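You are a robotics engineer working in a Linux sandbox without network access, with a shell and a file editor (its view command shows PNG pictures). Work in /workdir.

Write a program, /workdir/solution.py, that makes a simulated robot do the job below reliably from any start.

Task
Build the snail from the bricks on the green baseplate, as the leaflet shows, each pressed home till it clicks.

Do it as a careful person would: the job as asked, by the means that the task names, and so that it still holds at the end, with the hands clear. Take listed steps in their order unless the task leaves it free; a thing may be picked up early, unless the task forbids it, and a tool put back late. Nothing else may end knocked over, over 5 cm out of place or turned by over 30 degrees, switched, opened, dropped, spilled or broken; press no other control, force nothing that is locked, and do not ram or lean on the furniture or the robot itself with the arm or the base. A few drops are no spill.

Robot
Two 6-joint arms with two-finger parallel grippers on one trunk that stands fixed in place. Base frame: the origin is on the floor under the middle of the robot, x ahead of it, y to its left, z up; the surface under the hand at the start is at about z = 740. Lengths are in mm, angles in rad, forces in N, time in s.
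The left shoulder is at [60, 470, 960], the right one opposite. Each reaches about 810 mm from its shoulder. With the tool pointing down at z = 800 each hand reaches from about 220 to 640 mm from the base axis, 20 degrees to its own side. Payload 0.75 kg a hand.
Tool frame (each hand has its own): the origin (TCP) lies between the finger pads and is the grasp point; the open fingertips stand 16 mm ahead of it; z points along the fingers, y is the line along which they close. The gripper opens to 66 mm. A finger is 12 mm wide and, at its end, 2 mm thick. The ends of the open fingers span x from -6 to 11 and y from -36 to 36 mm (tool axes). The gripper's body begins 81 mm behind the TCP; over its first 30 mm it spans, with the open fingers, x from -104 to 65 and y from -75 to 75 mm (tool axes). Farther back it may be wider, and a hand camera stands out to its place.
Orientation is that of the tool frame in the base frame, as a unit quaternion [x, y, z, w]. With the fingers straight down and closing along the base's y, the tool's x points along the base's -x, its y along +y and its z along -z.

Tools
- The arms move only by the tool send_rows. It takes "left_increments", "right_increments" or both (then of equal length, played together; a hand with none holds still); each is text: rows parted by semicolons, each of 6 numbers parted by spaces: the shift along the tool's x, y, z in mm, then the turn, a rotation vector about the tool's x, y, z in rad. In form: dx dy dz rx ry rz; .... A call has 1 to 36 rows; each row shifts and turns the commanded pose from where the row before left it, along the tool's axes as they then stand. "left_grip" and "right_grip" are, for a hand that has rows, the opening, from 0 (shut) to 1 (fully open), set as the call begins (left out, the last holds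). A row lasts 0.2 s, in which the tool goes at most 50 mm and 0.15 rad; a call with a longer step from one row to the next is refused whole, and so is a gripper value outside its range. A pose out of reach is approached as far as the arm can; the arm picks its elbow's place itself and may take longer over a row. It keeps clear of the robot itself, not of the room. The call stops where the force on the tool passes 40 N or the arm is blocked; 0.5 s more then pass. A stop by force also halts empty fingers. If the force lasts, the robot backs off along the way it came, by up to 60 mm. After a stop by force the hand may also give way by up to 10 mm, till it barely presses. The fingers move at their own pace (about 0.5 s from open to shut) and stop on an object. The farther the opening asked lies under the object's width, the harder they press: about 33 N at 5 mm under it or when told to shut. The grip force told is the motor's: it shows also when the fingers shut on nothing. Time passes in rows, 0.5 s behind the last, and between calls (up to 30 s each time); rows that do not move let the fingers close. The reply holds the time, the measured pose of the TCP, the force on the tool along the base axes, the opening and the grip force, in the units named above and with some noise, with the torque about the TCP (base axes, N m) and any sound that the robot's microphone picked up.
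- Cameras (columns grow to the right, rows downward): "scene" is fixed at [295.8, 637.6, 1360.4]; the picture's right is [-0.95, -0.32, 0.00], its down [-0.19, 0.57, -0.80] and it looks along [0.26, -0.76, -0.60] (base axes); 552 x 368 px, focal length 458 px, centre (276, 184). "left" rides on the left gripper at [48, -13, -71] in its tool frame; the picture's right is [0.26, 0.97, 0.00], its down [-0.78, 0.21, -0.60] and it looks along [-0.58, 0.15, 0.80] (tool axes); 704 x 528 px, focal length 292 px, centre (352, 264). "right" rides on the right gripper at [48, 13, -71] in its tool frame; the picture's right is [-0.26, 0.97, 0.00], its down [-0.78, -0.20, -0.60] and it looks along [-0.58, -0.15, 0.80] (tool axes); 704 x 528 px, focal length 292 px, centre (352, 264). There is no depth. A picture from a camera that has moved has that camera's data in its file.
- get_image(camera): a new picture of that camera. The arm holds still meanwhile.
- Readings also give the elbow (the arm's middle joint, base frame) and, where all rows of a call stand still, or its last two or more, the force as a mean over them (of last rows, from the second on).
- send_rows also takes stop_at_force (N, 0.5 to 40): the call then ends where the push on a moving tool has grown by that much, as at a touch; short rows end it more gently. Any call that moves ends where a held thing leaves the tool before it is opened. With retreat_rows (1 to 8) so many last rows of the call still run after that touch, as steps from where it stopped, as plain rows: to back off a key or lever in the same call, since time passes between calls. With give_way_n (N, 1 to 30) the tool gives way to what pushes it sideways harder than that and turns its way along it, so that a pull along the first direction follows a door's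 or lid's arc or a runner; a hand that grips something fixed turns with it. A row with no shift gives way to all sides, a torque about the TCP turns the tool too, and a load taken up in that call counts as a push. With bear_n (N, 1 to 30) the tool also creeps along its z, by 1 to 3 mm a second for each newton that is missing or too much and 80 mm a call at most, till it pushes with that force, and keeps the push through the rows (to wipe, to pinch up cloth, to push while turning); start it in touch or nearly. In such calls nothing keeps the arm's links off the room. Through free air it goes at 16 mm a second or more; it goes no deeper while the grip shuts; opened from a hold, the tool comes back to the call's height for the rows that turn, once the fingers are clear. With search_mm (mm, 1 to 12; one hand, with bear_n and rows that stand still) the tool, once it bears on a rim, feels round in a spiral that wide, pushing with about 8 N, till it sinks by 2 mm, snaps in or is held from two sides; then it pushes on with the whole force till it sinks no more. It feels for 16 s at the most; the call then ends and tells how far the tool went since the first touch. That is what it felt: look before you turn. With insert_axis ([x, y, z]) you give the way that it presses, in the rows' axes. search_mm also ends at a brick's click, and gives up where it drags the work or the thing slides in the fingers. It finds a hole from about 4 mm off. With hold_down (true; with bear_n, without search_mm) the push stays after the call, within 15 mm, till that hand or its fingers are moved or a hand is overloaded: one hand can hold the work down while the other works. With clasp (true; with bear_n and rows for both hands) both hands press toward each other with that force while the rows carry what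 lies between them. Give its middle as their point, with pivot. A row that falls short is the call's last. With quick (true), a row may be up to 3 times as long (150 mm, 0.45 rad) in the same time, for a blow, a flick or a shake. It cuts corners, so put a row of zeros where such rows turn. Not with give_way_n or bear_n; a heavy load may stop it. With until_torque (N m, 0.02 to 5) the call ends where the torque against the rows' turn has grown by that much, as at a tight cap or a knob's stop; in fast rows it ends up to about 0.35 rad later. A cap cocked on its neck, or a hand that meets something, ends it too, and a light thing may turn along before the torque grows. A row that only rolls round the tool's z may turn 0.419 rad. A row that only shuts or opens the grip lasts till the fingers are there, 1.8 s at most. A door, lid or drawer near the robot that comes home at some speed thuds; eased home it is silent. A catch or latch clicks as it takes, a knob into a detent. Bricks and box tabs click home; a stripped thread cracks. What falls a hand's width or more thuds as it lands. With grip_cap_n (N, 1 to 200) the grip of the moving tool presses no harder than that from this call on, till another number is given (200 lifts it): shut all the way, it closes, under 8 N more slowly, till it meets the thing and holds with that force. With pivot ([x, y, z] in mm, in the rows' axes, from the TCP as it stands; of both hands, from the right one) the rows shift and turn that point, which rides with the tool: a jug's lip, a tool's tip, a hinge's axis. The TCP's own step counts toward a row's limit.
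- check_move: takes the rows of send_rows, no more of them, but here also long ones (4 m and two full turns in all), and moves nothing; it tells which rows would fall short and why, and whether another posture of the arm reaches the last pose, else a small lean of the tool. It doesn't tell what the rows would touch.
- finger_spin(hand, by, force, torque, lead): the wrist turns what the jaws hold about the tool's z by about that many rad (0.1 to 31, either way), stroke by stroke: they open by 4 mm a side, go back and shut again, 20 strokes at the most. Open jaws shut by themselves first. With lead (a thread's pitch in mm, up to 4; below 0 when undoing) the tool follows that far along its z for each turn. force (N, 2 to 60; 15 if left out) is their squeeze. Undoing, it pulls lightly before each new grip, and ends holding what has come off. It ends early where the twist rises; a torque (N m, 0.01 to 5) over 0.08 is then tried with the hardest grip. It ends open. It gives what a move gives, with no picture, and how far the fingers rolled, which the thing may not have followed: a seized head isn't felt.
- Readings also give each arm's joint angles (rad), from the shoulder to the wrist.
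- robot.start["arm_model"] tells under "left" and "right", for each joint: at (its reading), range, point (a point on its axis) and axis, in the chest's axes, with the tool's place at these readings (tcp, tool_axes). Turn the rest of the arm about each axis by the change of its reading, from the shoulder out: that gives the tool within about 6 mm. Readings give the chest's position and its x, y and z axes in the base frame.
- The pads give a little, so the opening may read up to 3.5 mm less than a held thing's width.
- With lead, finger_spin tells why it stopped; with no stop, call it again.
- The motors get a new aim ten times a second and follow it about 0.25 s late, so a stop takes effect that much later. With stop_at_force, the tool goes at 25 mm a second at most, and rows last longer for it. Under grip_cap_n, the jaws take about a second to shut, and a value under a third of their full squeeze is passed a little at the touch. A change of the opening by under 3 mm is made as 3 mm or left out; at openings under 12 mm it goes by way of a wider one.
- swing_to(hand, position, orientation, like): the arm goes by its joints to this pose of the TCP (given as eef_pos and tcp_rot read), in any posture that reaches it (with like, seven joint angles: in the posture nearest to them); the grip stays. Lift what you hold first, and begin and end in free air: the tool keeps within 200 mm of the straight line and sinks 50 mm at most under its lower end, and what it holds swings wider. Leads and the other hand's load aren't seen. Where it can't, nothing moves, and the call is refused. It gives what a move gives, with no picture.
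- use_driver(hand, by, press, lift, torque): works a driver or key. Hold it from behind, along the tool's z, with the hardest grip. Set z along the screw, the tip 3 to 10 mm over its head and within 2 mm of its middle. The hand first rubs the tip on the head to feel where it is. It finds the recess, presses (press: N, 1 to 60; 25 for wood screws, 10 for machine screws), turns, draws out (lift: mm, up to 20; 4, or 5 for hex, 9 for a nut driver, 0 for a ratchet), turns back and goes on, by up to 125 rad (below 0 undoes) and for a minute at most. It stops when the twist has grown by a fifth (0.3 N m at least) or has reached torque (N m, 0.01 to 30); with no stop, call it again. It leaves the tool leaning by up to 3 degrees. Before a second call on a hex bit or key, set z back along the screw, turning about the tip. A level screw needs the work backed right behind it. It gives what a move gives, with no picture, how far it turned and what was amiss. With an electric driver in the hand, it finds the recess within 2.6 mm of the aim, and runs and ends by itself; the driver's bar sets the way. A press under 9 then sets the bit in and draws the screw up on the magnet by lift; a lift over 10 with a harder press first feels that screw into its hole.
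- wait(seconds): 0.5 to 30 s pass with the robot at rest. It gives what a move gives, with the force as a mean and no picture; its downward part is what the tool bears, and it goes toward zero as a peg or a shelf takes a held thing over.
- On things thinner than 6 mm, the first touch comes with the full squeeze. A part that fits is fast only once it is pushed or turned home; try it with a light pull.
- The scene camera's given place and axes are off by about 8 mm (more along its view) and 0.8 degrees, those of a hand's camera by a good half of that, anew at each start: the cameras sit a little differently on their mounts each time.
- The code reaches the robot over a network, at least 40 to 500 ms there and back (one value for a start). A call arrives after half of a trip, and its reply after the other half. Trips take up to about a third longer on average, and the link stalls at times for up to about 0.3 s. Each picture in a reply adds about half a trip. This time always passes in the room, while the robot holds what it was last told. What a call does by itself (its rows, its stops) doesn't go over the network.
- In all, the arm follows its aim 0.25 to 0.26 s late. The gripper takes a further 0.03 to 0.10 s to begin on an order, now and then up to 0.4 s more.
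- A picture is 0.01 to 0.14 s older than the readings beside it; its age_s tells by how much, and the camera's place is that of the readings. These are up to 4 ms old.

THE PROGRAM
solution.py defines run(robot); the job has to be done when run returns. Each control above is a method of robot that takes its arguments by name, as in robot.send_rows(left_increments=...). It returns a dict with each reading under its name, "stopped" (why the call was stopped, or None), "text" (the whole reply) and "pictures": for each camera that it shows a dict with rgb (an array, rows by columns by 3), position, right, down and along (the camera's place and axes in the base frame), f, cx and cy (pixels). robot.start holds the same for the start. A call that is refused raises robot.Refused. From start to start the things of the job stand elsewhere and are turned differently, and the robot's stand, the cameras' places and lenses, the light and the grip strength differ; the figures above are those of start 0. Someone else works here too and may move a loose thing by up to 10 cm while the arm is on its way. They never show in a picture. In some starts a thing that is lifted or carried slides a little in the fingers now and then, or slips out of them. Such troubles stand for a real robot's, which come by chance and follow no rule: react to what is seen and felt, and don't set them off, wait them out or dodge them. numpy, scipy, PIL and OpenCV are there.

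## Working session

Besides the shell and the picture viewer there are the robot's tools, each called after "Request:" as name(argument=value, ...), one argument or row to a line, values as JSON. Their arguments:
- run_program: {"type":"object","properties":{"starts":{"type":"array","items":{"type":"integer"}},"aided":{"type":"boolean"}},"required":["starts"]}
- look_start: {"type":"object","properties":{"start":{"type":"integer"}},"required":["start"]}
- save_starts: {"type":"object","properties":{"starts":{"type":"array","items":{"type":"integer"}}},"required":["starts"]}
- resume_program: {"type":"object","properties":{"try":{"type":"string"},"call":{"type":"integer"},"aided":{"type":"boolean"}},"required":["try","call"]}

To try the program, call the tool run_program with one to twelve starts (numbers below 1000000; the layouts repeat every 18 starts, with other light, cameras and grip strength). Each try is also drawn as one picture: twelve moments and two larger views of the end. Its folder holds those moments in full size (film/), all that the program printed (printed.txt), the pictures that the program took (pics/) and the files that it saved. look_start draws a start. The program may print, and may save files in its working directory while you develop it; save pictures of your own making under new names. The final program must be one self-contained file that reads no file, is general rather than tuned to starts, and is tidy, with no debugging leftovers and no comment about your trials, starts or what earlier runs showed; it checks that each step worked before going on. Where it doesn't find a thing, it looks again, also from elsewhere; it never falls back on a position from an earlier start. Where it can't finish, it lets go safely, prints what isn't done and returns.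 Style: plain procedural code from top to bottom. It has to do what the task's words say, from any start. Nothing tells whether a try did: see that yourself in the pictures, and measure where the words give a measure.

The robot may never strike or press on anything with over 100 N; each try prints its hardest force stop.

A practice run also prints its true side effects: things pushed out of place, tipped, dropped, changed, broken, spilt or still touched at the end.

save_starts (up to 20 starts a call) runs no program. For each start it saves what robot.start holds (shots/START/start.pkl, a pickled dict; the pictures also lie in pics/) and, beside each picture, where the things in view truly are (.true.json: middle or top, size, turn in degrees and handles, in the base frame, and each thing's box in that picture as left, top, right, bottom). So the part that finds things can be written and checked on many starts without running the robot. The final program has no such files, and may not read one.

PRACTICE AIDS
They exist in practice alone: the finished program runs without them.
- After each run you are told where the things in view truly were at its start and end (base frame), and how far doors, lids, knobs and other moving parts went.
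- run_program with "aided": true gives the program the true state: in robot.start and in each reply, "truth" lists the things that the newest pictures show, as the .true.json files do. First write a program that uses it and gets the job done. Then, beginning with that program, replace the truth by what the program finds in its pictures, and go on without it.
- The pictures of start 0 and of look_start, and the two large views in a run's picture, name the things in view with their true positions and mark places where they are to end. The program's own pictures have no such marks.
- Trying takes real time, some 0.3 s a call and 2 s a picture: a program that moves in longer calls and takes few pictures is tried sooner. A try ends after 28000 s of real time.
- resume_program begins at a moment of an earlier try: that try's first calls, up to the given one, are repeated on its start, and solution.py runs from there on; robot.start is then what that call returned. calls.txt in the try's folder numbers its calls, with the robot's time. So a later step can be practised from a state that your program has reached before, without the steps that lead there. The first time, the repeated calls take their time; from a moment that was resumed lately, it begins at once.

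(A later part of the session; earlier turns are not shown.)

```bash
cd /workdir; ls; wc -l p*.py dbg.py; cat make.sh
```

```text
build.sh
dbg.py
det.py
ed.py
ev.py
kin.py
lb.sh
lg.sh
lint.py
make.sh
mont.py
mot.py
old
p1_model.py
p2_sight.py
p3_arm.py
p4_job.py
pics
prep.py
replay.py
runs
shots
solution.py
start0
t_mask.py
t_round.py
v
vis.py
  298 p1_model.py
  391 p2_sight.py
  290 p3_arm.py
  954 p4_job.py
   26 prep.py
   51 dbg.py
 2010 total
#!/bin/bash
cd /workdir
if [ "$1" = final ]; then cat p1_model.py p2_sight.py p3_arm.py p4_job.py | grep -v -E '^\s*note(_[a-z]+)?\(' > solution.py
else cat p1_model.py p2_sight.py p3_arm.py p4_job.py dbg.py $2 > solution.py; fi
python -c "import solution" && wc -l solution.py
```

```bash
cd /workdir; cat p1_model.py
```

```text
"""Build the brick snail on the green baseplate.

Both hand cameras survey the table. The right hand draws the baseplate to where it
reaches all of it, and builds; the left hand passes it the bricks that lie too far.
Bricks are found by fitting their edges in the pictures. Each is set on its studs,
looked at, pressed till it clicks and looked at again.

Poses are 4 x 4 matrices; lengths are in mm, angles in rad and forces in N.
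"""
import itertools
import re

import cv2
import numpy as np
from numpy.linalg import inv, norm
from scipy.optimize import least_squares
from scipy.spatial.transform import Rotation

# ---------------------------------------------------------------- the job

TABLE = 740.0
PITCH, BRICK, THIN, PLAY = 16.0, 19.2, 6.4, 0.25
STUD_RADIUS, STUD_BORE, STUD_HEIGHT = 4.53, 3.0, 4.12
ROUND_RADIUS, SLOPE_LIP = 7.55, 7.0

# Studs along, studs across and height.
SIZES = {
    'base': (12, 6, THIN), '2x4': (4, 2, BRICK), '2x3': (3, 2, BRICK),
    '2x2': (2, 2, BRICK), 'slope': (2, 2, BRICK), 'plate': (2, 2, THIN),
    'round': (1, 1, BRICK),
}

COLOURS = ('yellow', 'red', 'blue', 'black', 'white')

# The leaflet's order: colour, kind, the column and row of the piece's middle, its
# height over the baseplate, and whether it is turned round to slope to the tail.
LEAFLET = [
    ('yellow', 'slope', 0.5, 2.5, 0, True),
    ('yellow', '2x4', 3.5, 2.5, 0, False),
    ('yellow', '2x4', 7.5, 2.5, 0, False),
    ('red', '2x3', 2, 2.5, BRICK, False),
    ('red', '2x3', 5, 2.5, BRICK, False),
    ('yellow', '2x2', 8.5, 2.5, BRICK, False),
    ('red', '2x2', 1.5, 2.5, 2 * BRICK, False),
    ('white', '2x2', 3.5, 2.5, 2 * BRICK, False),
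    ('blue', '2x2', 5.5, 2.5, 2 * BRICK, False),
    ('yellow', '2x3', 9, 2.5, 2 * BRICK, False),
    ('red', 'slope', 1.5, 2.5, 3 * BRICK, True),
    ('blue', '2x2', 3.5, 2.5, 3 * BRICK, False),
    ('blue', 'slope', 5.5, 2.5, 3 * BRICK, False),
    ('blue', 'plate', 3.5, 2.5, 4 * BRICK, False),
    ('yellow', 'plate', 9.5, 2.5, 3 * BRICK, False),
    ('black', 'round', 9, 3, 3 * BRICK + THIN, False),
    ('black', 'round', 9, 2, 3 * BRICK + THIN, False),
]

# ---------------------------------------------------------------- the hand

TIP = 16.0
FINGER_CORNERS = np.array([[7, -34.4, TIP], [7, 34.4, TIP]])
# Sections of a finger in tool axes: z, x from and to, and y from and to beyond the opening.
FINGER = np.array([[TIP, -6, 7, 0.8, 3], [-39, -14, 18, 3, 25], [-54, -16, 31, 6, 36],
                   [-75, -20, 31, 10, 40]])
# What a joint's aim leads it by at rest, and what friction adds either way.
SAG = np.array([0.7, -25, -8, 0, 6, 2]) / 1000
FRICTION = np.array([2.8, 19, 6, 2.7, 4.3, 2.8]) / 1000
# Stiffness of the shoulder and the elbow, in N mm per rad.
SHOULDER_STIFFNESS, ELBOW_STIFFNESS = 220e3, 315e3

# All that is known of the robot and the table.
world = {}


class Setback(Exception):
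    """A step did not work; the job is taken up again from what is then seen."""


# ---------------------------------------------------------------- poses

SAME = np.eye(4)


def frame(rotation=SAME[:3, :3], position=(0, 0, 0)):
    pose = np.eye(4)
    pose[:3, :3] = rotation
    pose[:3, 3] = position
    return pose


def turn(vector):
    return Rotation.from_rotvec(vector).as_matrix()


def flat(x, y, z, yaw=0.0):
    return frame(turn([0, 0, yaw]), [x, y, z])


def moved(step):
    """The pose made of a shift and a rotation vector."""
    return frame(turn(step[3:]), step[:3])


def step_of(pose):
    return np.r_[pose[:3, 3], Rotation.from_matrix(pose[:3, :3]).as_rotvec()]


def gap(start, end):
    """Shift and rotation vector from one pose to another, in base axes."""
    return step_of(frame(end[:3, :3] @ start[:3, :3].T, end[:3, 3] - start[:3, 3]))


def apply(pose, points):
    return points @ pose[:3, :3].T + pose[:3, 3]


def raised(pose, height):
    return flat(0, 0, height) @ pose


def yaw_of(pose):
    return np.arctan2(pose[1, 0], pose[0, 0])


def levelled(pose):
    return flat(*pose[:3, 3], yaw_of(pose))


def wrapped(angle):
    return (angle + np.pi) % (2 * np.pi) - np.pi


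def pointing(position, yaw, lean=0.0):
    """A tool that points down, or forward by lean, with its camera facing along yaw."""
    return frame(turn([0, 0, yaw]) @ turn([0, -lean, 0]) @ np.diag([-1, 1, -1]), position)


def span(reach, step):
    count = round(reach / step)
    return np.arange(-count, count + 1) * step


def grid(xs, ys, zs=(0,), angles=(0,), axis=2):
    """All combinations of these shifts and of turns about one axis, as poses."""
    x, y, z, angle = (values.ravel() for values in np.meshgrid(xs, ys, zs, angles))
    poses = np.tile(SAME, (len(x), 1, 1))
    i, j = (axis + 1) % 3, (axis + 2) % 3
    poses[:, i, i] = poses[:, j, j] = np.cos(angle)
    poses[:, j, i], poses[:, i, j] = np.sin(angle), -np.sin(angle)
    poses[:, :3, 3] = np.c_[x, y, z]
    return poses


# ---------------------------------------------------------------- shapes

def rings(centres, radius, count):
    """Points on level circles, with their tangents and outward directions."""
    angle = (np.arange(count) + 0.5) * 2 * np.pi / count
    outward = np.tile(np.c_[np.cos(angle), np.sin(angle), 0 * angle], (len(centres), 1))
    points = np.repeat(centres, count, axis=0) + radius * outward
    return points, np.cross([0, 0, 1], outward), outward


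def fallen_poses(kind, hull):
    """The poses, over a point of a level floor, in which a piece can lie other than upright."""
    side, end, over = [np.pi / 2, 0, 0], [0, -np.pi / 2, 0], [0, np.pi, 0]
    turns = {'round': [side], '2x2': [side, over], 'plate': [side, over],
             'slope': [side, np.negative(side), end, [0, 2.44, 0]]}.get(kind, [side, end, over])
    poses = []
    for rotation in turn(turns):
        low, high = (hull @ rotation.T).min(0), (hull @ rotation.T).max(0)
        poses.append(frame(rotation, -np.r_[(low + high)[:2] / 2, low[2]]))
    return poses


def make_shape(kind):
    """Faces, edges and studs of a piece, from the middle of its underside."""
    columns, rows, height = SIZES[kind]
    a, b = columns * PITCH / 2 - PLAY, rows * PITCH / 2 - PLAY
    if kind == 'round':
        a = b = ROUND_RADIUS
    studs = np.array([[(i - (columns - 1) / 2) * PITCH, (j - (rows - 1) / 2) * PITCH, height]
                      for i in range(1 if kind == 'slope' else columns) for j in range(rows)])
    front = [(a, 0, SLOPE_LIP), (0, 0, height)] if kind == 'slope' else [(a, 0, height)]
    profile = np.array([(-a, 0, 0), (a, 0, 0), *front, (-a, 0, height)])
    following = np.roll(profile, -1, axis=0)
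    normals = np.cross([0, 1, 0], following - profile)
    normals /= norm(normals, axis=1)[:, None]
    planes = np.r_[np.c_[normals, (normals * profile).sum(1)], [[0, 1, 0, b], [0, -1, 0, b]]]
    side, count, edges = np.array([0, b, 0]), len(profile), []
    for i, (here, there) in enumerate(zip(profile, following)):
        edges += [(here - side, here + side, i, (i - 1) % count),
                  (here + side, there + side, i, count),
                  (here - side, there - side, i, count + 1)]
    corners = np.r_[profile + side, profile - side]
    if kind == 'round':
        corners = rings(np.array([[0, 0, 0], [0, 0, height]]), a, 12)[0]
    hull = np.r_[corners, rings(studs + [0, 0, STUD_HEIGHT], STUD_RADIUS, 8)[0]]
    alike = {'slope': 1, 'round': 12}.get(kind, 4 if a == b else 2)
    return dict(kind=kind, a=a, b=b, height=height, top=height + STUD_HEIGHT, studs=studs,
                planes=planes, edges=edges, hull=hull, alike=alike, fallen=fallen_poses(kind, hull),
                radius=norm(corners[:, :2], axis=1).max())


SHAPES = {kind: make_shape(kind) for kind in SIZES}
PIECES = [dict(colour=colour, shape=SHAPES[kind],
               place=flat((column - 5.5) * PITCH, (row - 2.5) * PITCH, THIN + level, np.pi * back))
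          for colour, kind, column, row, level, back in LEAFLET]


def alike_poses(shape, pose):
    """The poses in which a piece looks the same."""
    return [pose @ flat(0, 0, 0, 2 * np.pi * k / shape['alike']) for k in range(shape['alike'])]


def distance_to(shape, pose, points):
    """From each point to the box round a piece; below zero inside it."""
    middle = np.array([0, 0, shape['top'] / 2])
    beyond = np.abs(apply(inv(pose), points) - middle) - [shape['a'], shape['b'], middle[2]]
    return norm(beyond.clip(0), axis=1) + beyond.max(1).clip(None, 0)


def outline(shape, eye):
    """Points on the edges that face the eye, and the edges' directions."""
    points, tangents = [], []

    def add_line(start, end):
        length = norm(end - start)
        count = max(2, int(length / 2))
        points.append(start + np.outer((np.arange(count) + 0.5) / count, end - start))
        tangents.append(np.tile((end - start) / length, (count, 1)))

    def add_rings(centres, radius, count, near_half=False):
        point, tangent, outward = rings(centres, radius, count)
        keep = ((eye - point) * outward).sum(1) > (0 if near_half else -np.inf)
        points.append(point[keep])
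        tangents.append(tangent[keep])

    if shape['kind'] == 'round':
        add_rings(shape['studs'], ROUND_RADIUS, 32)
        add_rings(np.zeros((1, 3)), ROUND_RADIUS, 32, near_half=True)
        spread = np.arccos(min(1, ROUND_RADIUS / norm(eye[:2])))
        for angle in np.arctan2(eye[1], eye[0]) + np.array([-spread, spread]):
            foot = ROUND_RADIUS * np.array([np.cos(angle), np.sin(angle), 0])
            add_line(foot, foot + [0, 0, shape['height']])
    else:
        facing = shape['planes'][:, :3] @ eye > shape['planes'][:, 3]
        for start, end, i, j in shape['edges']:
            if facing[i] or facing[j]:
                add_line(start, end)
    for radius in (STUD_RADIUS, STUD_BORE):
        add_rings(shape['studs'] + [0, 0, STUD_HEIGHT], radius, 16)
    add_rings(shape['studs'], STUD_RADIUS, 16, near_half=True)
    return np.vstack(points), np.vstack(tangents)


def cylinders_hide(feet, radius, height, points, rays):
    offset, rays = points[:, None] - feet, rays[:, None]
    a = (rays[..., :2] ** 2).sum(-1) + 1e-9
    b = (offset[..., :2] * rays[..., :2]).sum(-1)
    root = np.sqrt((b * b - a * ((offset[..., :2] ** 2).sum(-1) - (radius - 0.05) ** 2)).clip(0))
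    low, high = -offset[..., 2] / rays[..., 2], (height - 0.05 - offset[..., 2]) / rays[..., 2]
    enter = np.maximum((-b - root) / a, np.minimum(low, high)).clip(0)
    leave = np.minimum((-b + root) / a, np.maximum(low, high)).clip(None, 1)
    return (leave > enter).any(1)


def hides(shape, points, eye):
    """Which of the points the piece hides from the eye; all in the piece's axes."""
    rays = eye - points
    if shape['kind'] == 'round':
        hidden = cylinders_hide(np.zeros((1, 3)), ROUND_RADIUS, shape['height'], points, rays)
    else:
        normals = shape['planes'][:, :3].T
        rate = rays @ normals
        crossing = (shape['planes'][:, 3] - 0.05 - points @ normals) / (rate + 1e-9)
        enter = np.where(rate < 0, crossing, 0).max(1).clip(0)
        hidden = enter < np.where(rate >= 0, crossing, 1).min(1).clip(None, 1)
    return hidden | cylinders_hide(shape['studs'], STUD_RADIUS, STUD_HEIGHT, points, rays)


def finger_section(section, width, side):
    z, back, front, inner, outer = section
    return [[x, side * (width / 2 + y), z] for x in (back, (back + front) / 2, front)
            for y in (inner, outer)]


def hand_points(width):
    """Points on the fingers, the camera and the gripper's body, in tool axes."""
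    points = []
    for z in (TIP, 10, 4, -3, -10, -20, -30, -42, -54, -68):
        section = [np.interp(-z, -FINGER[:, 0], column) for column in FINGER.T]
        points += finger_section(section, width, 1) + finger_section(section, width, -1)
    camera = grid([30, 50, 72], span(36, 18), [-60])[:, :3, 3]
    body = grid(np.linspace(-104, 65, 9), span(75, 25), [-81])[:, :3, 3]
    wrist = rings(np.array([[0, 0, -180]]), 35, 6)[0]
    return np.r_[points, camera, body, wrist]
```

```bash
cd /workdir; cat p2_sight.py
```

```text
# ---------------------------------------------------------------- pictures

def camera_pose(picture):
    u, _, vt = np.linalg.svd(np.c_[picture['right'], picture['down'], picture['along']])
    return frame(u @ vt, picture['position'])


def blur(image, sigma):
    return cv2.GaussianBlur(image, (0, 0), sigma)


def morph(mask, operation, size):
    disc = cv2.getStructuringElement(cv2.MORPH_ELLIPSE, (size, size))
    return cv2.morphologyEx(mask.astype(np.uint8), operation, disc) > 0


def make_view(picture):
    """A picture with its gradients; the root evens out edges in light and shade."""
    image = blur(np.sqrt(picture['rgb'].astype(np.float32) + 8) * 16, 0.7)
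    return dict(rgb=picture['rgb'], image=image, f=picture['f'],
                centre=np.array([picture['cx'], picture['cy']]) - 0.5)


def gradients(image):
    return cv2.Sobel(image, -1, 1, 0) / 8, cv2.Sobel(image, -1, 0, 1) / 8


def project(view, points):
    """Pixels of points given in the camera's axes."""
    return view['f'] * points[:, :2] / points[:, 2:].clip(3) + view['centre']


def pixels(view, points):
    """Pixel indices of points in the base frame, and which of them are in sight."""
    local = apply(inv(view['pose']), points)
    uv = project(view, local)
    seen = (local[:, 2] > 20) & (uv > 4).all(1) & (uv < np.array(view['mask'].shape[::-1]) - 5).all(1)
    u, v = np.where(seen[:, None], uv, 0).round().astype(int).T
    return (v, u), seen & ~view['mask'][v, u]


def on_plane(view, uv, pose, z):
    """Where the pixels' rays meet the plane at height z in the axes of pose."""
    camera = inv(pose) @ view['pose']
    rays = np.c_[(uv - view['centre']) / view['f'], np.ones(len(uv))] @ camera[:3, :3].T
    return camera[:3, 3] + rays * (z - camera[2, 3]) / rays[:, 2:].clip(None, -0.02)


def seen_from_above(view, image, corner, scale, size):
    """The image as it falls on the level plane through corner; zero where it is hidden."""
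    lens = np.r_[np.c_[view['f'] * np.eye(2), view['centre']], [[0, 0, 1]]]
    plane = np.c_[SAME[:, :2] / scale, np.r_[corner, 1]]
    matrix = lens @ inv(view['pose'])[:3] @ plane
    flags = cv2.INTER_LINEAR | cv2.WARP_INVERSE_MAP
    j, i = np.mgrid[:size[1], :size[0]]
    seen = cv2.warpPerspective(np.float32(~view['mask']), matrix, size, flags=flags) > 0.99
    seen &= matrix[2, 0] * i + matrix[2, 1] * j + matrix[2, 2] > 20
    return cv2.warpPerspective(np.float32(image), matrix, size, flags=flags), seen


def covered_by(view, points):
    """The pixels in the hull of points given in the camera's axes."""
    mask = np.zeros(view['rgb'].shape[:2], np.uint8)
    uv = project(view, points).round().clip(-4000, 4000).astype(np.int32)
    cv2.fillConvexPoly(mask, cv2.convexHull(uv), 1)
    return mask > 0


def silhouette(view, shape, pose):
    return covered_by(view, apply(inv(view['pose']) @ pose, shape['hull']))


def finger_mask(view, mount, margin):
    mask = np.zeros(view['rgb'].shape[:2], bool)
    for side in (-1, 1):
        sections = [finger_section(section, view['width'], side) for section in FINGER]
        for lower, upper in zip(sections, sections[1:]):
            mask |= covered_by(view, apply(inv(mount), np.array(lower + upper)))
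    return morph(mask, cv2.MORPH_DILATE, 2 * margin + 1)


def finger_corners(views, mount):
    """Pixels of the open fingertips, which are all that stays dark in every view."""
    brightest = np.max([view['rgb'].max(2) for view in views], axis=0)
    found = []
    for corner in FINGER_CORNERS:
        onward = corner + [1, -np.sign(corner[1]), 0]
        near, far = project(views[0], apply(inv(mount), np.array([corner, onward])))
        u0, v0 = near.astype(int) - 50
        patch = cv2.resize(brightest[v0:v0 + 100, u0:u0 + 100], None, fx=3, fy=3,
                           interpolation=cv2.INTER_CUBIC)
        level, _ = cv2.threshold(patch, 0, 1, cv2.THRESH_OTSU)
        dark = morph(patch < level, cv2.MORPH_OPEN, 3)
        v, u = np.nonzero(largest_part(dark))
        uv = (np.c_[u, v] + 0.5) / 3 - 0.5 + [u0, v0]
        found.append(uv[np.argmax(uv @ (far - near))])
    return np.array(found)


def largest_part(mask):
    count, labels, stats, _ = cv2.connectedComponentsWithStats(mask.astype(np.uint8), connectivity=4)
    return labels == 1 + np.argmax(stats[1:, cv2.CC_STAT_AREA]) if count > 1 else mask


def surfaces(view):
    """Masks of the bare table and of each colour, judged against the table's own tint."""
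    gx, gy = gradients(view['image'])
    edge = np.sqrt((blur(gx, 0.7) ** 2 + blur(gy, 0.7) ** 2).sum(2))
    rgb, clear = blur(np.float32(view['rgb']), 1) + 4, ~view['mask']
    calm = clear & (edge < 3) & (rgb.max(2) < 1.8 * rgb.min(2)) & (rgb.max(2) > 50)
    table = largest_part(morph(calm, cv2.MORPH_OPEN, 5))
    tint = np.median(rgb[table if table.any() else clear], axis=0)
    hue, saturation, value = cv2.split(cv2.cvtColor(np.float32(rgb / tint), cv2.COLOR_RGB2HSV))
    black = clear & (value < 0.33) & (saturation < 0.5)
    vivid = clear & ~black & (saturation > 0.2)
    pale = ~morph(vivid | black | ~clear, cv2.MORPH_DILATE, 7)
    white = morph(morph(pale & (edge > 4.5), cv2.MORPH_CLOSE, 13) & pale, cv2.MORPH_OPEN, 13)
    return dict(table=table & ~vivid, pale=pale, black=black, white=white,
                yellow=vivid & (hue > 15) & (hue < 70), green=vivid & (hue > 80) & (hue < 180),
                blue=vivid & (hue > 190) & (hue < 270), red=vivid & ((hue < 15) | (hue > 300)))


# ---------------------------------------------------------------- fitting shapes to edges

def visible_edges(view, pose, parts, others):
    """Edge points of the parts (shape, place in pose) that nothing hides, and their directions."""
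    eye = view['pose'][:3, 3]
    points, tangents = [], []
    for shape, place in parts:
        point, tangent = outline(shape, apply(inv(pose @ place), eye))
        points.append(apply(place, point))
        tangents.append(tangent @ place[:3, :3].T)
    points, tangents = np.vstack(points), np.vstack(tangents)
    seen = pixels(view, apply(pose, points))[1]
    for shape, where in [*others, *((shape, pose @ place) for shape, place in parts[::-1])]:
        back = inv(where)
        seen[seen] = ~hides(shape, apply(back @ pose, points[seen]), apply(back, eye))
    return points[seen], tangents[seen]


def edge_normals(view, pose, points, tangents):
    """The edge points in the camera's axes, their pixels and the edges' normals there."""
    relative = inv(view['pose']) @ pose
    local = apply(relative, points)
    uv = project(view, local)
    along = project(view, apply(relative, points + 0.1 * tangents)) - uv
    along /= norm(along, axis=1)[:, None] + 1e-9
    return local, uv, np.c_[-along[:, 1], along[:, 0]]


def edge_field(view, sigma):
    """The direction of the picture's edges, as a vector at twice their angle."""
    if sigma not in view:
        gx, gy = gradients(view['image'])
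        xx, yy, xy = (blur((a * b).sum(2), sigma) for a, b in ((gx, gx), (gy, gy), (gx, gy)))
        view[sigma] = np.dstack([xx - yy, 2 * xy]) * (~view['mask'] / (xx + yy + 6))[..., None]
    return view[sigma]


def seek(view, pose, parts, moves, others=(), sigma=1.5, most=400):
    """The best of the moves from pose, its match with the edges (-1 to 1) and their number."""
    points, tangents = visible_edges(view, pose, parts, others)
    count = len(points)
    if count < 20:
        return pose, 0.0, count
    some = np.linspace(0, count - 1, min(count, most)).astype(int)
    nx, ny = edge_normals(view, pose, points[some], tangents[some])[2].T
    wanted = np.float32(np.c_[nx * nx - ny * ny, 2 * nx * ny])
    tried = np.float32(inv(view['pose']) @ pose @ moves)
    local = tried[:, :3, :3] @ np.float32(points[some].T) + tried[:, :3, 3:]
    scale = np.float32(view['f']) / local[:, 2].clip(1)
    u, v = (local[:, k] * scale + np.float32(view['centre'][k]) for k in (0, 1))
    match = (cv2.remap(edge_field(view, sigma), u, v, cv2.INTER_LINEAR) * wanted).sum(2).mean(1)
    return pose @ moves[np.argmax(match)], float(match.max()), count


def rate(view, pose, parts, others=()):
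    """How well the parts match at this pose, and the weight of that evidence."""
    _, match, count = seek(view, pose, parts, SAME[None], others, 0.8, 3000)
    return match, (match - 0.35) * count


def edges_nearby(view, uv, normals, reach):
    """Offsets along each normal, with the strength of the edge found at each."""
    offsets = np.arange(-reach - 1, reach + 1.01, 0.5)
    xy = np.float32(uv[:, None] + normals[:, None] * offsets[:, None])
    profile = cv2.remap(view['image'], xy[..., 0], xy[..., 1], cv2.INTER_CUBIC,
                        borderMode=cv2.BORDER_REPLICATE)
    slope = norm(profile[:, 2:] - profile[:, :-2], axis=2)
    before, here, after = slope[:, :-2], slope[:, 1:-1], slope[:, 2:]
    peak = (here >= before) & (here > after)
    refined = 0.25 * (before - after) / np.minimum(before - 2 * here + after, -1e-6)
    return offsets[2:-2] + refined * peak, here * peak


def fit(view, start, parts, others=(), slack=(3, 0.02), widths=(2.5, 1.5, 1, 0.8)):
    """Draw the parts onto the picture's edges. Returns the pose and its information matrix."""
    pose, information = start, np.zeros((6, 6))
    prior = np.diag(np.repeat(slack, 3) ** -2.0)
    for width in widths:
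        points, tangents = visible_edges(view, pose, parts, others)
        if len(points) < 10:
            break
        for _ in range(2):
            local, uv, normals = edge_normals(view, pose, points, tangents)
            offsets, strength = edges_nearby(view, uv, normals, 2.5 * width + 1)
            push = np.c_[normals, -(normals * local[:, :2]).sum(1) / local[:, 2]]
            push = view['f'] / local[:, 2:] * push @ (inv(view['pose']) @ pose)[:3, :3]
            jacobian = np.c_[push, np.cross(points, push)]
            strayed, step = step_of(inv(start) @ pose), np.zeros(6)
            for _ in range(4):
                miss = (offsets - (jacobian @ step)[:, None]) / width
                weights = strength ** 2 * np.exp(-0.5 * miss ** 2)
                total = weights.sum(1)
                target = (weights * offsets).sum(1) / (total + 1e-9)
                weighted = jacobian.T * (total / (total + 30) / (8 * width ** 2))
                information = weighted @ jacobian
                step = np.linalg.solve(information + prior, weighted @ target - prior @ strayed)
            pose = pose @ moved(step)
    return pose, information


# ---------------------------------------------------------------- finding the baseplate

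def stud_tops(view, z):
    """Points at height z round which the picture shows a stud's ring."""
    scale, size = 1.5, 990
    corner = np.r_[view['pose'][:2, 3] + 100 * view['pose'][:2, 2] - size / scale / 2, z]
    image, seen = seen_from_above(view, view['image'], corner, scale, (size, size))
    gx, gy = gradients(image)
    xx, yy, xy = (gx * gx).sum(2), (gy * gy).sum(2), (gx * gy).sum(2)
    weight = seen / (xx + yy + 4)
    v, u = np.mgrid[-8:9, -8:9]
    band = np.abs(np.hypot(u, v) / scale - 3.7) < 1.3
    kernel = band / band.sum() * np.exp(2j * np.arctan2(v, u))
    response = (cv2.filter2D((xx - yy) * weight, -1, kernel.real)
                + cv2.filter2D(2 * xy * weight, -1, kernel.imag))
    peaks = seen & (response > 0.25) & (response == cv2.dilate(response, np.ones((15, 15))))
    j, i = np.nonzero(peaks)
    return corner + np.c_[i, j, 0 * i] / scale


def stud_lattice(view, green):
    """The lattice of studs on green: its pose and the cells with a stud; else None."""
    top = SHAPES['base']['top']
    studs = stud_tops(view, TABLE + top)
    index, seen = pixels(view, studs)
    studs = studs[seen & morph(green, cv2.MORPH_DILATE, 15)[index]]
    if len(studs) < 10:
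        return None
    apart = (studs[:, None, :2] - studs[:, :2]) @ [1, 1j]
    cross = ((np.abs(np.abs(apart) - PITCH) < 1.8) * np.exp(4j * np.angle(apart))).sum(1)
    order = np.abs((np.abs(apart) < 36) @ cross) * (np.abs(cross) > 2.5)
    if order.max() < 15:
        return None
    seed = flat(*studs[order.argmax(), :2], TABLE, np.angle(cross[order.argmax()]) / 4)
    uv = project(view, apply(inv(view['pose']), studs))
    units, change = np.array([5, 5, 10, 0.03, 0.03, 0.1]), np.zeros(6)

    def placed(change):
        return on_plane(view, uv, seed @ moved(change * units), top)[:, :2]

    for radius in (26, 40, 60, 90, 130, 220, 220):
        points = placed(change)
        cells = np.round(points / PITCH)
        use = (norm(points - PITCH * cells, axis=1) < 3) & (norm(points, axis=1) < radius)
        change = least_squares(lambda x: np.r_[2 * (placed(x) - PITCH * cells)[use].ravel(), x],
                               change, loss='soft_l1').x
    return seed @ moved(change * units), cells[use].astype(int)


def find_baseplate(view):
    """The baseplate's pose, up to half a turn, if the picture leaves no doubt; else None."""
    surface = surfaces(view)
    found = stud_lattice(view, surface['green'])
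    if found is None:
        return None
    lattice, cells = found
    i, j = np.mgrid[-14:15, -14:15]
    evidence = np.zeros(i.size)
    for dx, dy in ((-5, -5), (-5, 5), (5, -5), (5, 5)):
        points = np.c_[i.ravel() * PITCH + dx, j.ravel() * PITCH + dy, np.full(i.size, THIN)]
        index, seen = pixels(view, apply(lattice, points))
        evidence += seen * (1.0 * surface['green'][index] - surface['pale'][index]) / 4
    evidence = evidence.reshape(i.shape)
    evidence[cells[:, 0] + 14, cells[:, 1] + 14] = 1
    options = sorted((evidence[a:a + n, b:b + m].sum(), a, b, n, m) for n, m in ((12, 6), (6, 12))
                     for a in range(15 - n, 15) for b in range(15 - m, 15))
    score, a, b, n, m = options[-1]
    if score < 15 or score - options[-2][0] < 1:
        return None
    middle = (np.array([a + (n - 1) / 2, b + (m - 1) / 2]) - 14) * PITCH
    return lattice @ flat(*middle, 0, 0 if n > m else np.pi / 2)


def track(view, pose, parts, others=()):
    """The pose of the baseplate and what is built on it, sought near pose, and its match."""
    near = grid(span(9, 1), span(9, 1), angles=span(0.06, 0.015))
    pose = fit(view, seek(view, pose, parts, near, others)[0], parts, others)[0]
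    for _ in range(6):
        options = [pose @ flat(x, y, 0) for x, y in
                   ((0, 0), (PITCH, 0), (-PITCH, 0), (0, PITCH), (0, -PITCH))]
        ratings = np.array([rate(view, option, parts, others) for option in options])
        best = ratings[:, 1].argmax()
        if best == 0:
            break
        pose = fit(view, options[best], parts, others)[0]
    return pose, ratings[best, 0]


# ---------------------------------------------------------------- finding loose bricks

def best_pose(view, shape, lying, foot, reach):
    """The pose in which a shape, lying so near a point, best matches the picture's edges."""
    parts, sigma = [(shape, lying)], 1.5 if norm(foot - view['pose'][:3, 3]) > 200 else 3.0
    shifts = grid(span(reach[0], 2), span(reach[1], 2))
    tries = []
    for yaw in np.arange(0, 2 * np.pi / (shape['alike'] if abs(lying[2, 2]) > 0.9 else 1), np.pi / 24):
        spin = flat(0, 0, 0, yaw)
        tries.append(seek(view, flat(*foot) @ spin, parts, spin.T @ shifts @ spin, sigma=sigma, most=200))
    pose = max(tries, key=lambda found: found[1])[0]
    slack = (2, 0.015) if foot[2] == TABLE else (3, 0.08)
    return fit(view, pose, parts, slack=slack, widths=(2 * sigma, 2, 1.2, 0.8))[0]


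def floors_under(view, uv, work):
    """Heights of the table and of those parts of the work on which a patch may lie."""
    floors = {TABLE}
    for shape, pose in work:
        point = on_plane(view, uv, pose, shape['top'] + 10).mean(0)
        if (np.abs(point[:2]) < [shape['a'] + 8, shape['b'] + 8]).all():
            floors.add(round(pose[2, 3] + shape['top']))
    return floors


def identify(view, colour, blob, fallen, work):
    """The piece that best explains a patch of colour; else None.

    Pieces stand upright on the table, but the fallen kinds may lie anyhow, also on the work.
    """
    uv, eye = np.argwhere(blob)[:, ::-1], view['pose'][:3, 3]
    points = on_plane(view, uv, SAME, TABLE + 12)
    ray = points.mean(0) - eye
    area = len(uv) * (ray @ view['pose'][:3, 2] / view['f']) ** 2
    if (norm(ray) > min(400, -2 * ray[2]) or np.ptp(points, axis=0).max() > 150
            or area < (70 if colour == 'black' else 300)):
        return None
    guesses = [(SHAPES[kind], SAME, TABLE)
               for kind in sorted({kind for its_colour, kind, *_ in LEAFLET if its_colour == colour})]
    for shape in fallen:
        guesses += [(shape, lying, floor) for floor in floors_under(view, uv, work)
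                    for lying in [SAME] * (floor > TABLE) + shape['fallen']]
    options = []
    for shape, lying, floor in guesses:
        tall, astray = apply(lying, shape['hull'])[:, 2].max(), lying is not SAME or floor > TABLE
        points = on_plane(view, uv, SAME, floor + max(12, 0.6 * tall))
        foot = best_pose(view, shape, lying, np.r_[points.mean(0)[:2], floor],
                         (np.ptp(points, axis=0) / 2 - shape['b']).clip(8, 20 if astray else None))
        pose = foot @ lying
        match, evidence = rate(view, pose, [(shape, SAME)])
        area = silhouette(view, shape, pose) & ~view['mask']
        filled = (area & blob).sum() / max(1, area.sum())
        whole = pixels(view, apply(pose, outline(shape, apply(inv(pose), eye))[0]))[1].mean()
        resting = 1 - ((foot[2, 3] - floor) / 11) ** 2
        note_guess(colour, shape, lying, floor, foot, match, evidence, filled, whole, (area & blob).sum() / blob.sum())
        if match > 0.5 and filled > 0.5 and resting > 0.4:
            options.append(dict(colour=colour, shape=shape, pose=pose if floor > TABLE else levelled(foot) @ lying,
                                astray=astray, floor=floor, whole=whole, grade=whole ** 4 / norm(ray),
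                                evidence=evidence * filled ** 2 * resting * (0.85 if astray else 1)))
    best = max(options, key=lambda option: option['evidence'], default=None)
    return best if best and best['whole'] > 0.8 else None


def find_bricks(view, surface, colour, ignored, fallen, work):
    """The pieces of a colour in the picture, outside the ignored pixels."""
    found = []
    mask = morph(surface[colour] & ~ignored, cv2.MORPH_CLOSE, 13 if colour in ('black', 'white') else 5)
    for _ in range(2):
        count, labels = cv2.connectedComponents(np.uint8(morph(mask, cv2.MORPH_OPEN, 3)))
        mask = np.zeros_like(mask)
        for blob in (labels == k for k in range(1, count)):
            brick = identify(view, colour, blob, fallen, work)
            if brick:
                area = morph(silhouette(view, brick['shape'], brick['pose']), cv2.MORPH_DILATE, 7)
                around = morph(area, cv2.MORPH_DILATE, 25) & ~area & ~view['mask']
                if brick['floor'] > TABLE or surface['table'][around].sum() > 0.15 * around.sum():
                    found.append(brick)
                mask |= blob & ~area
    return found
```

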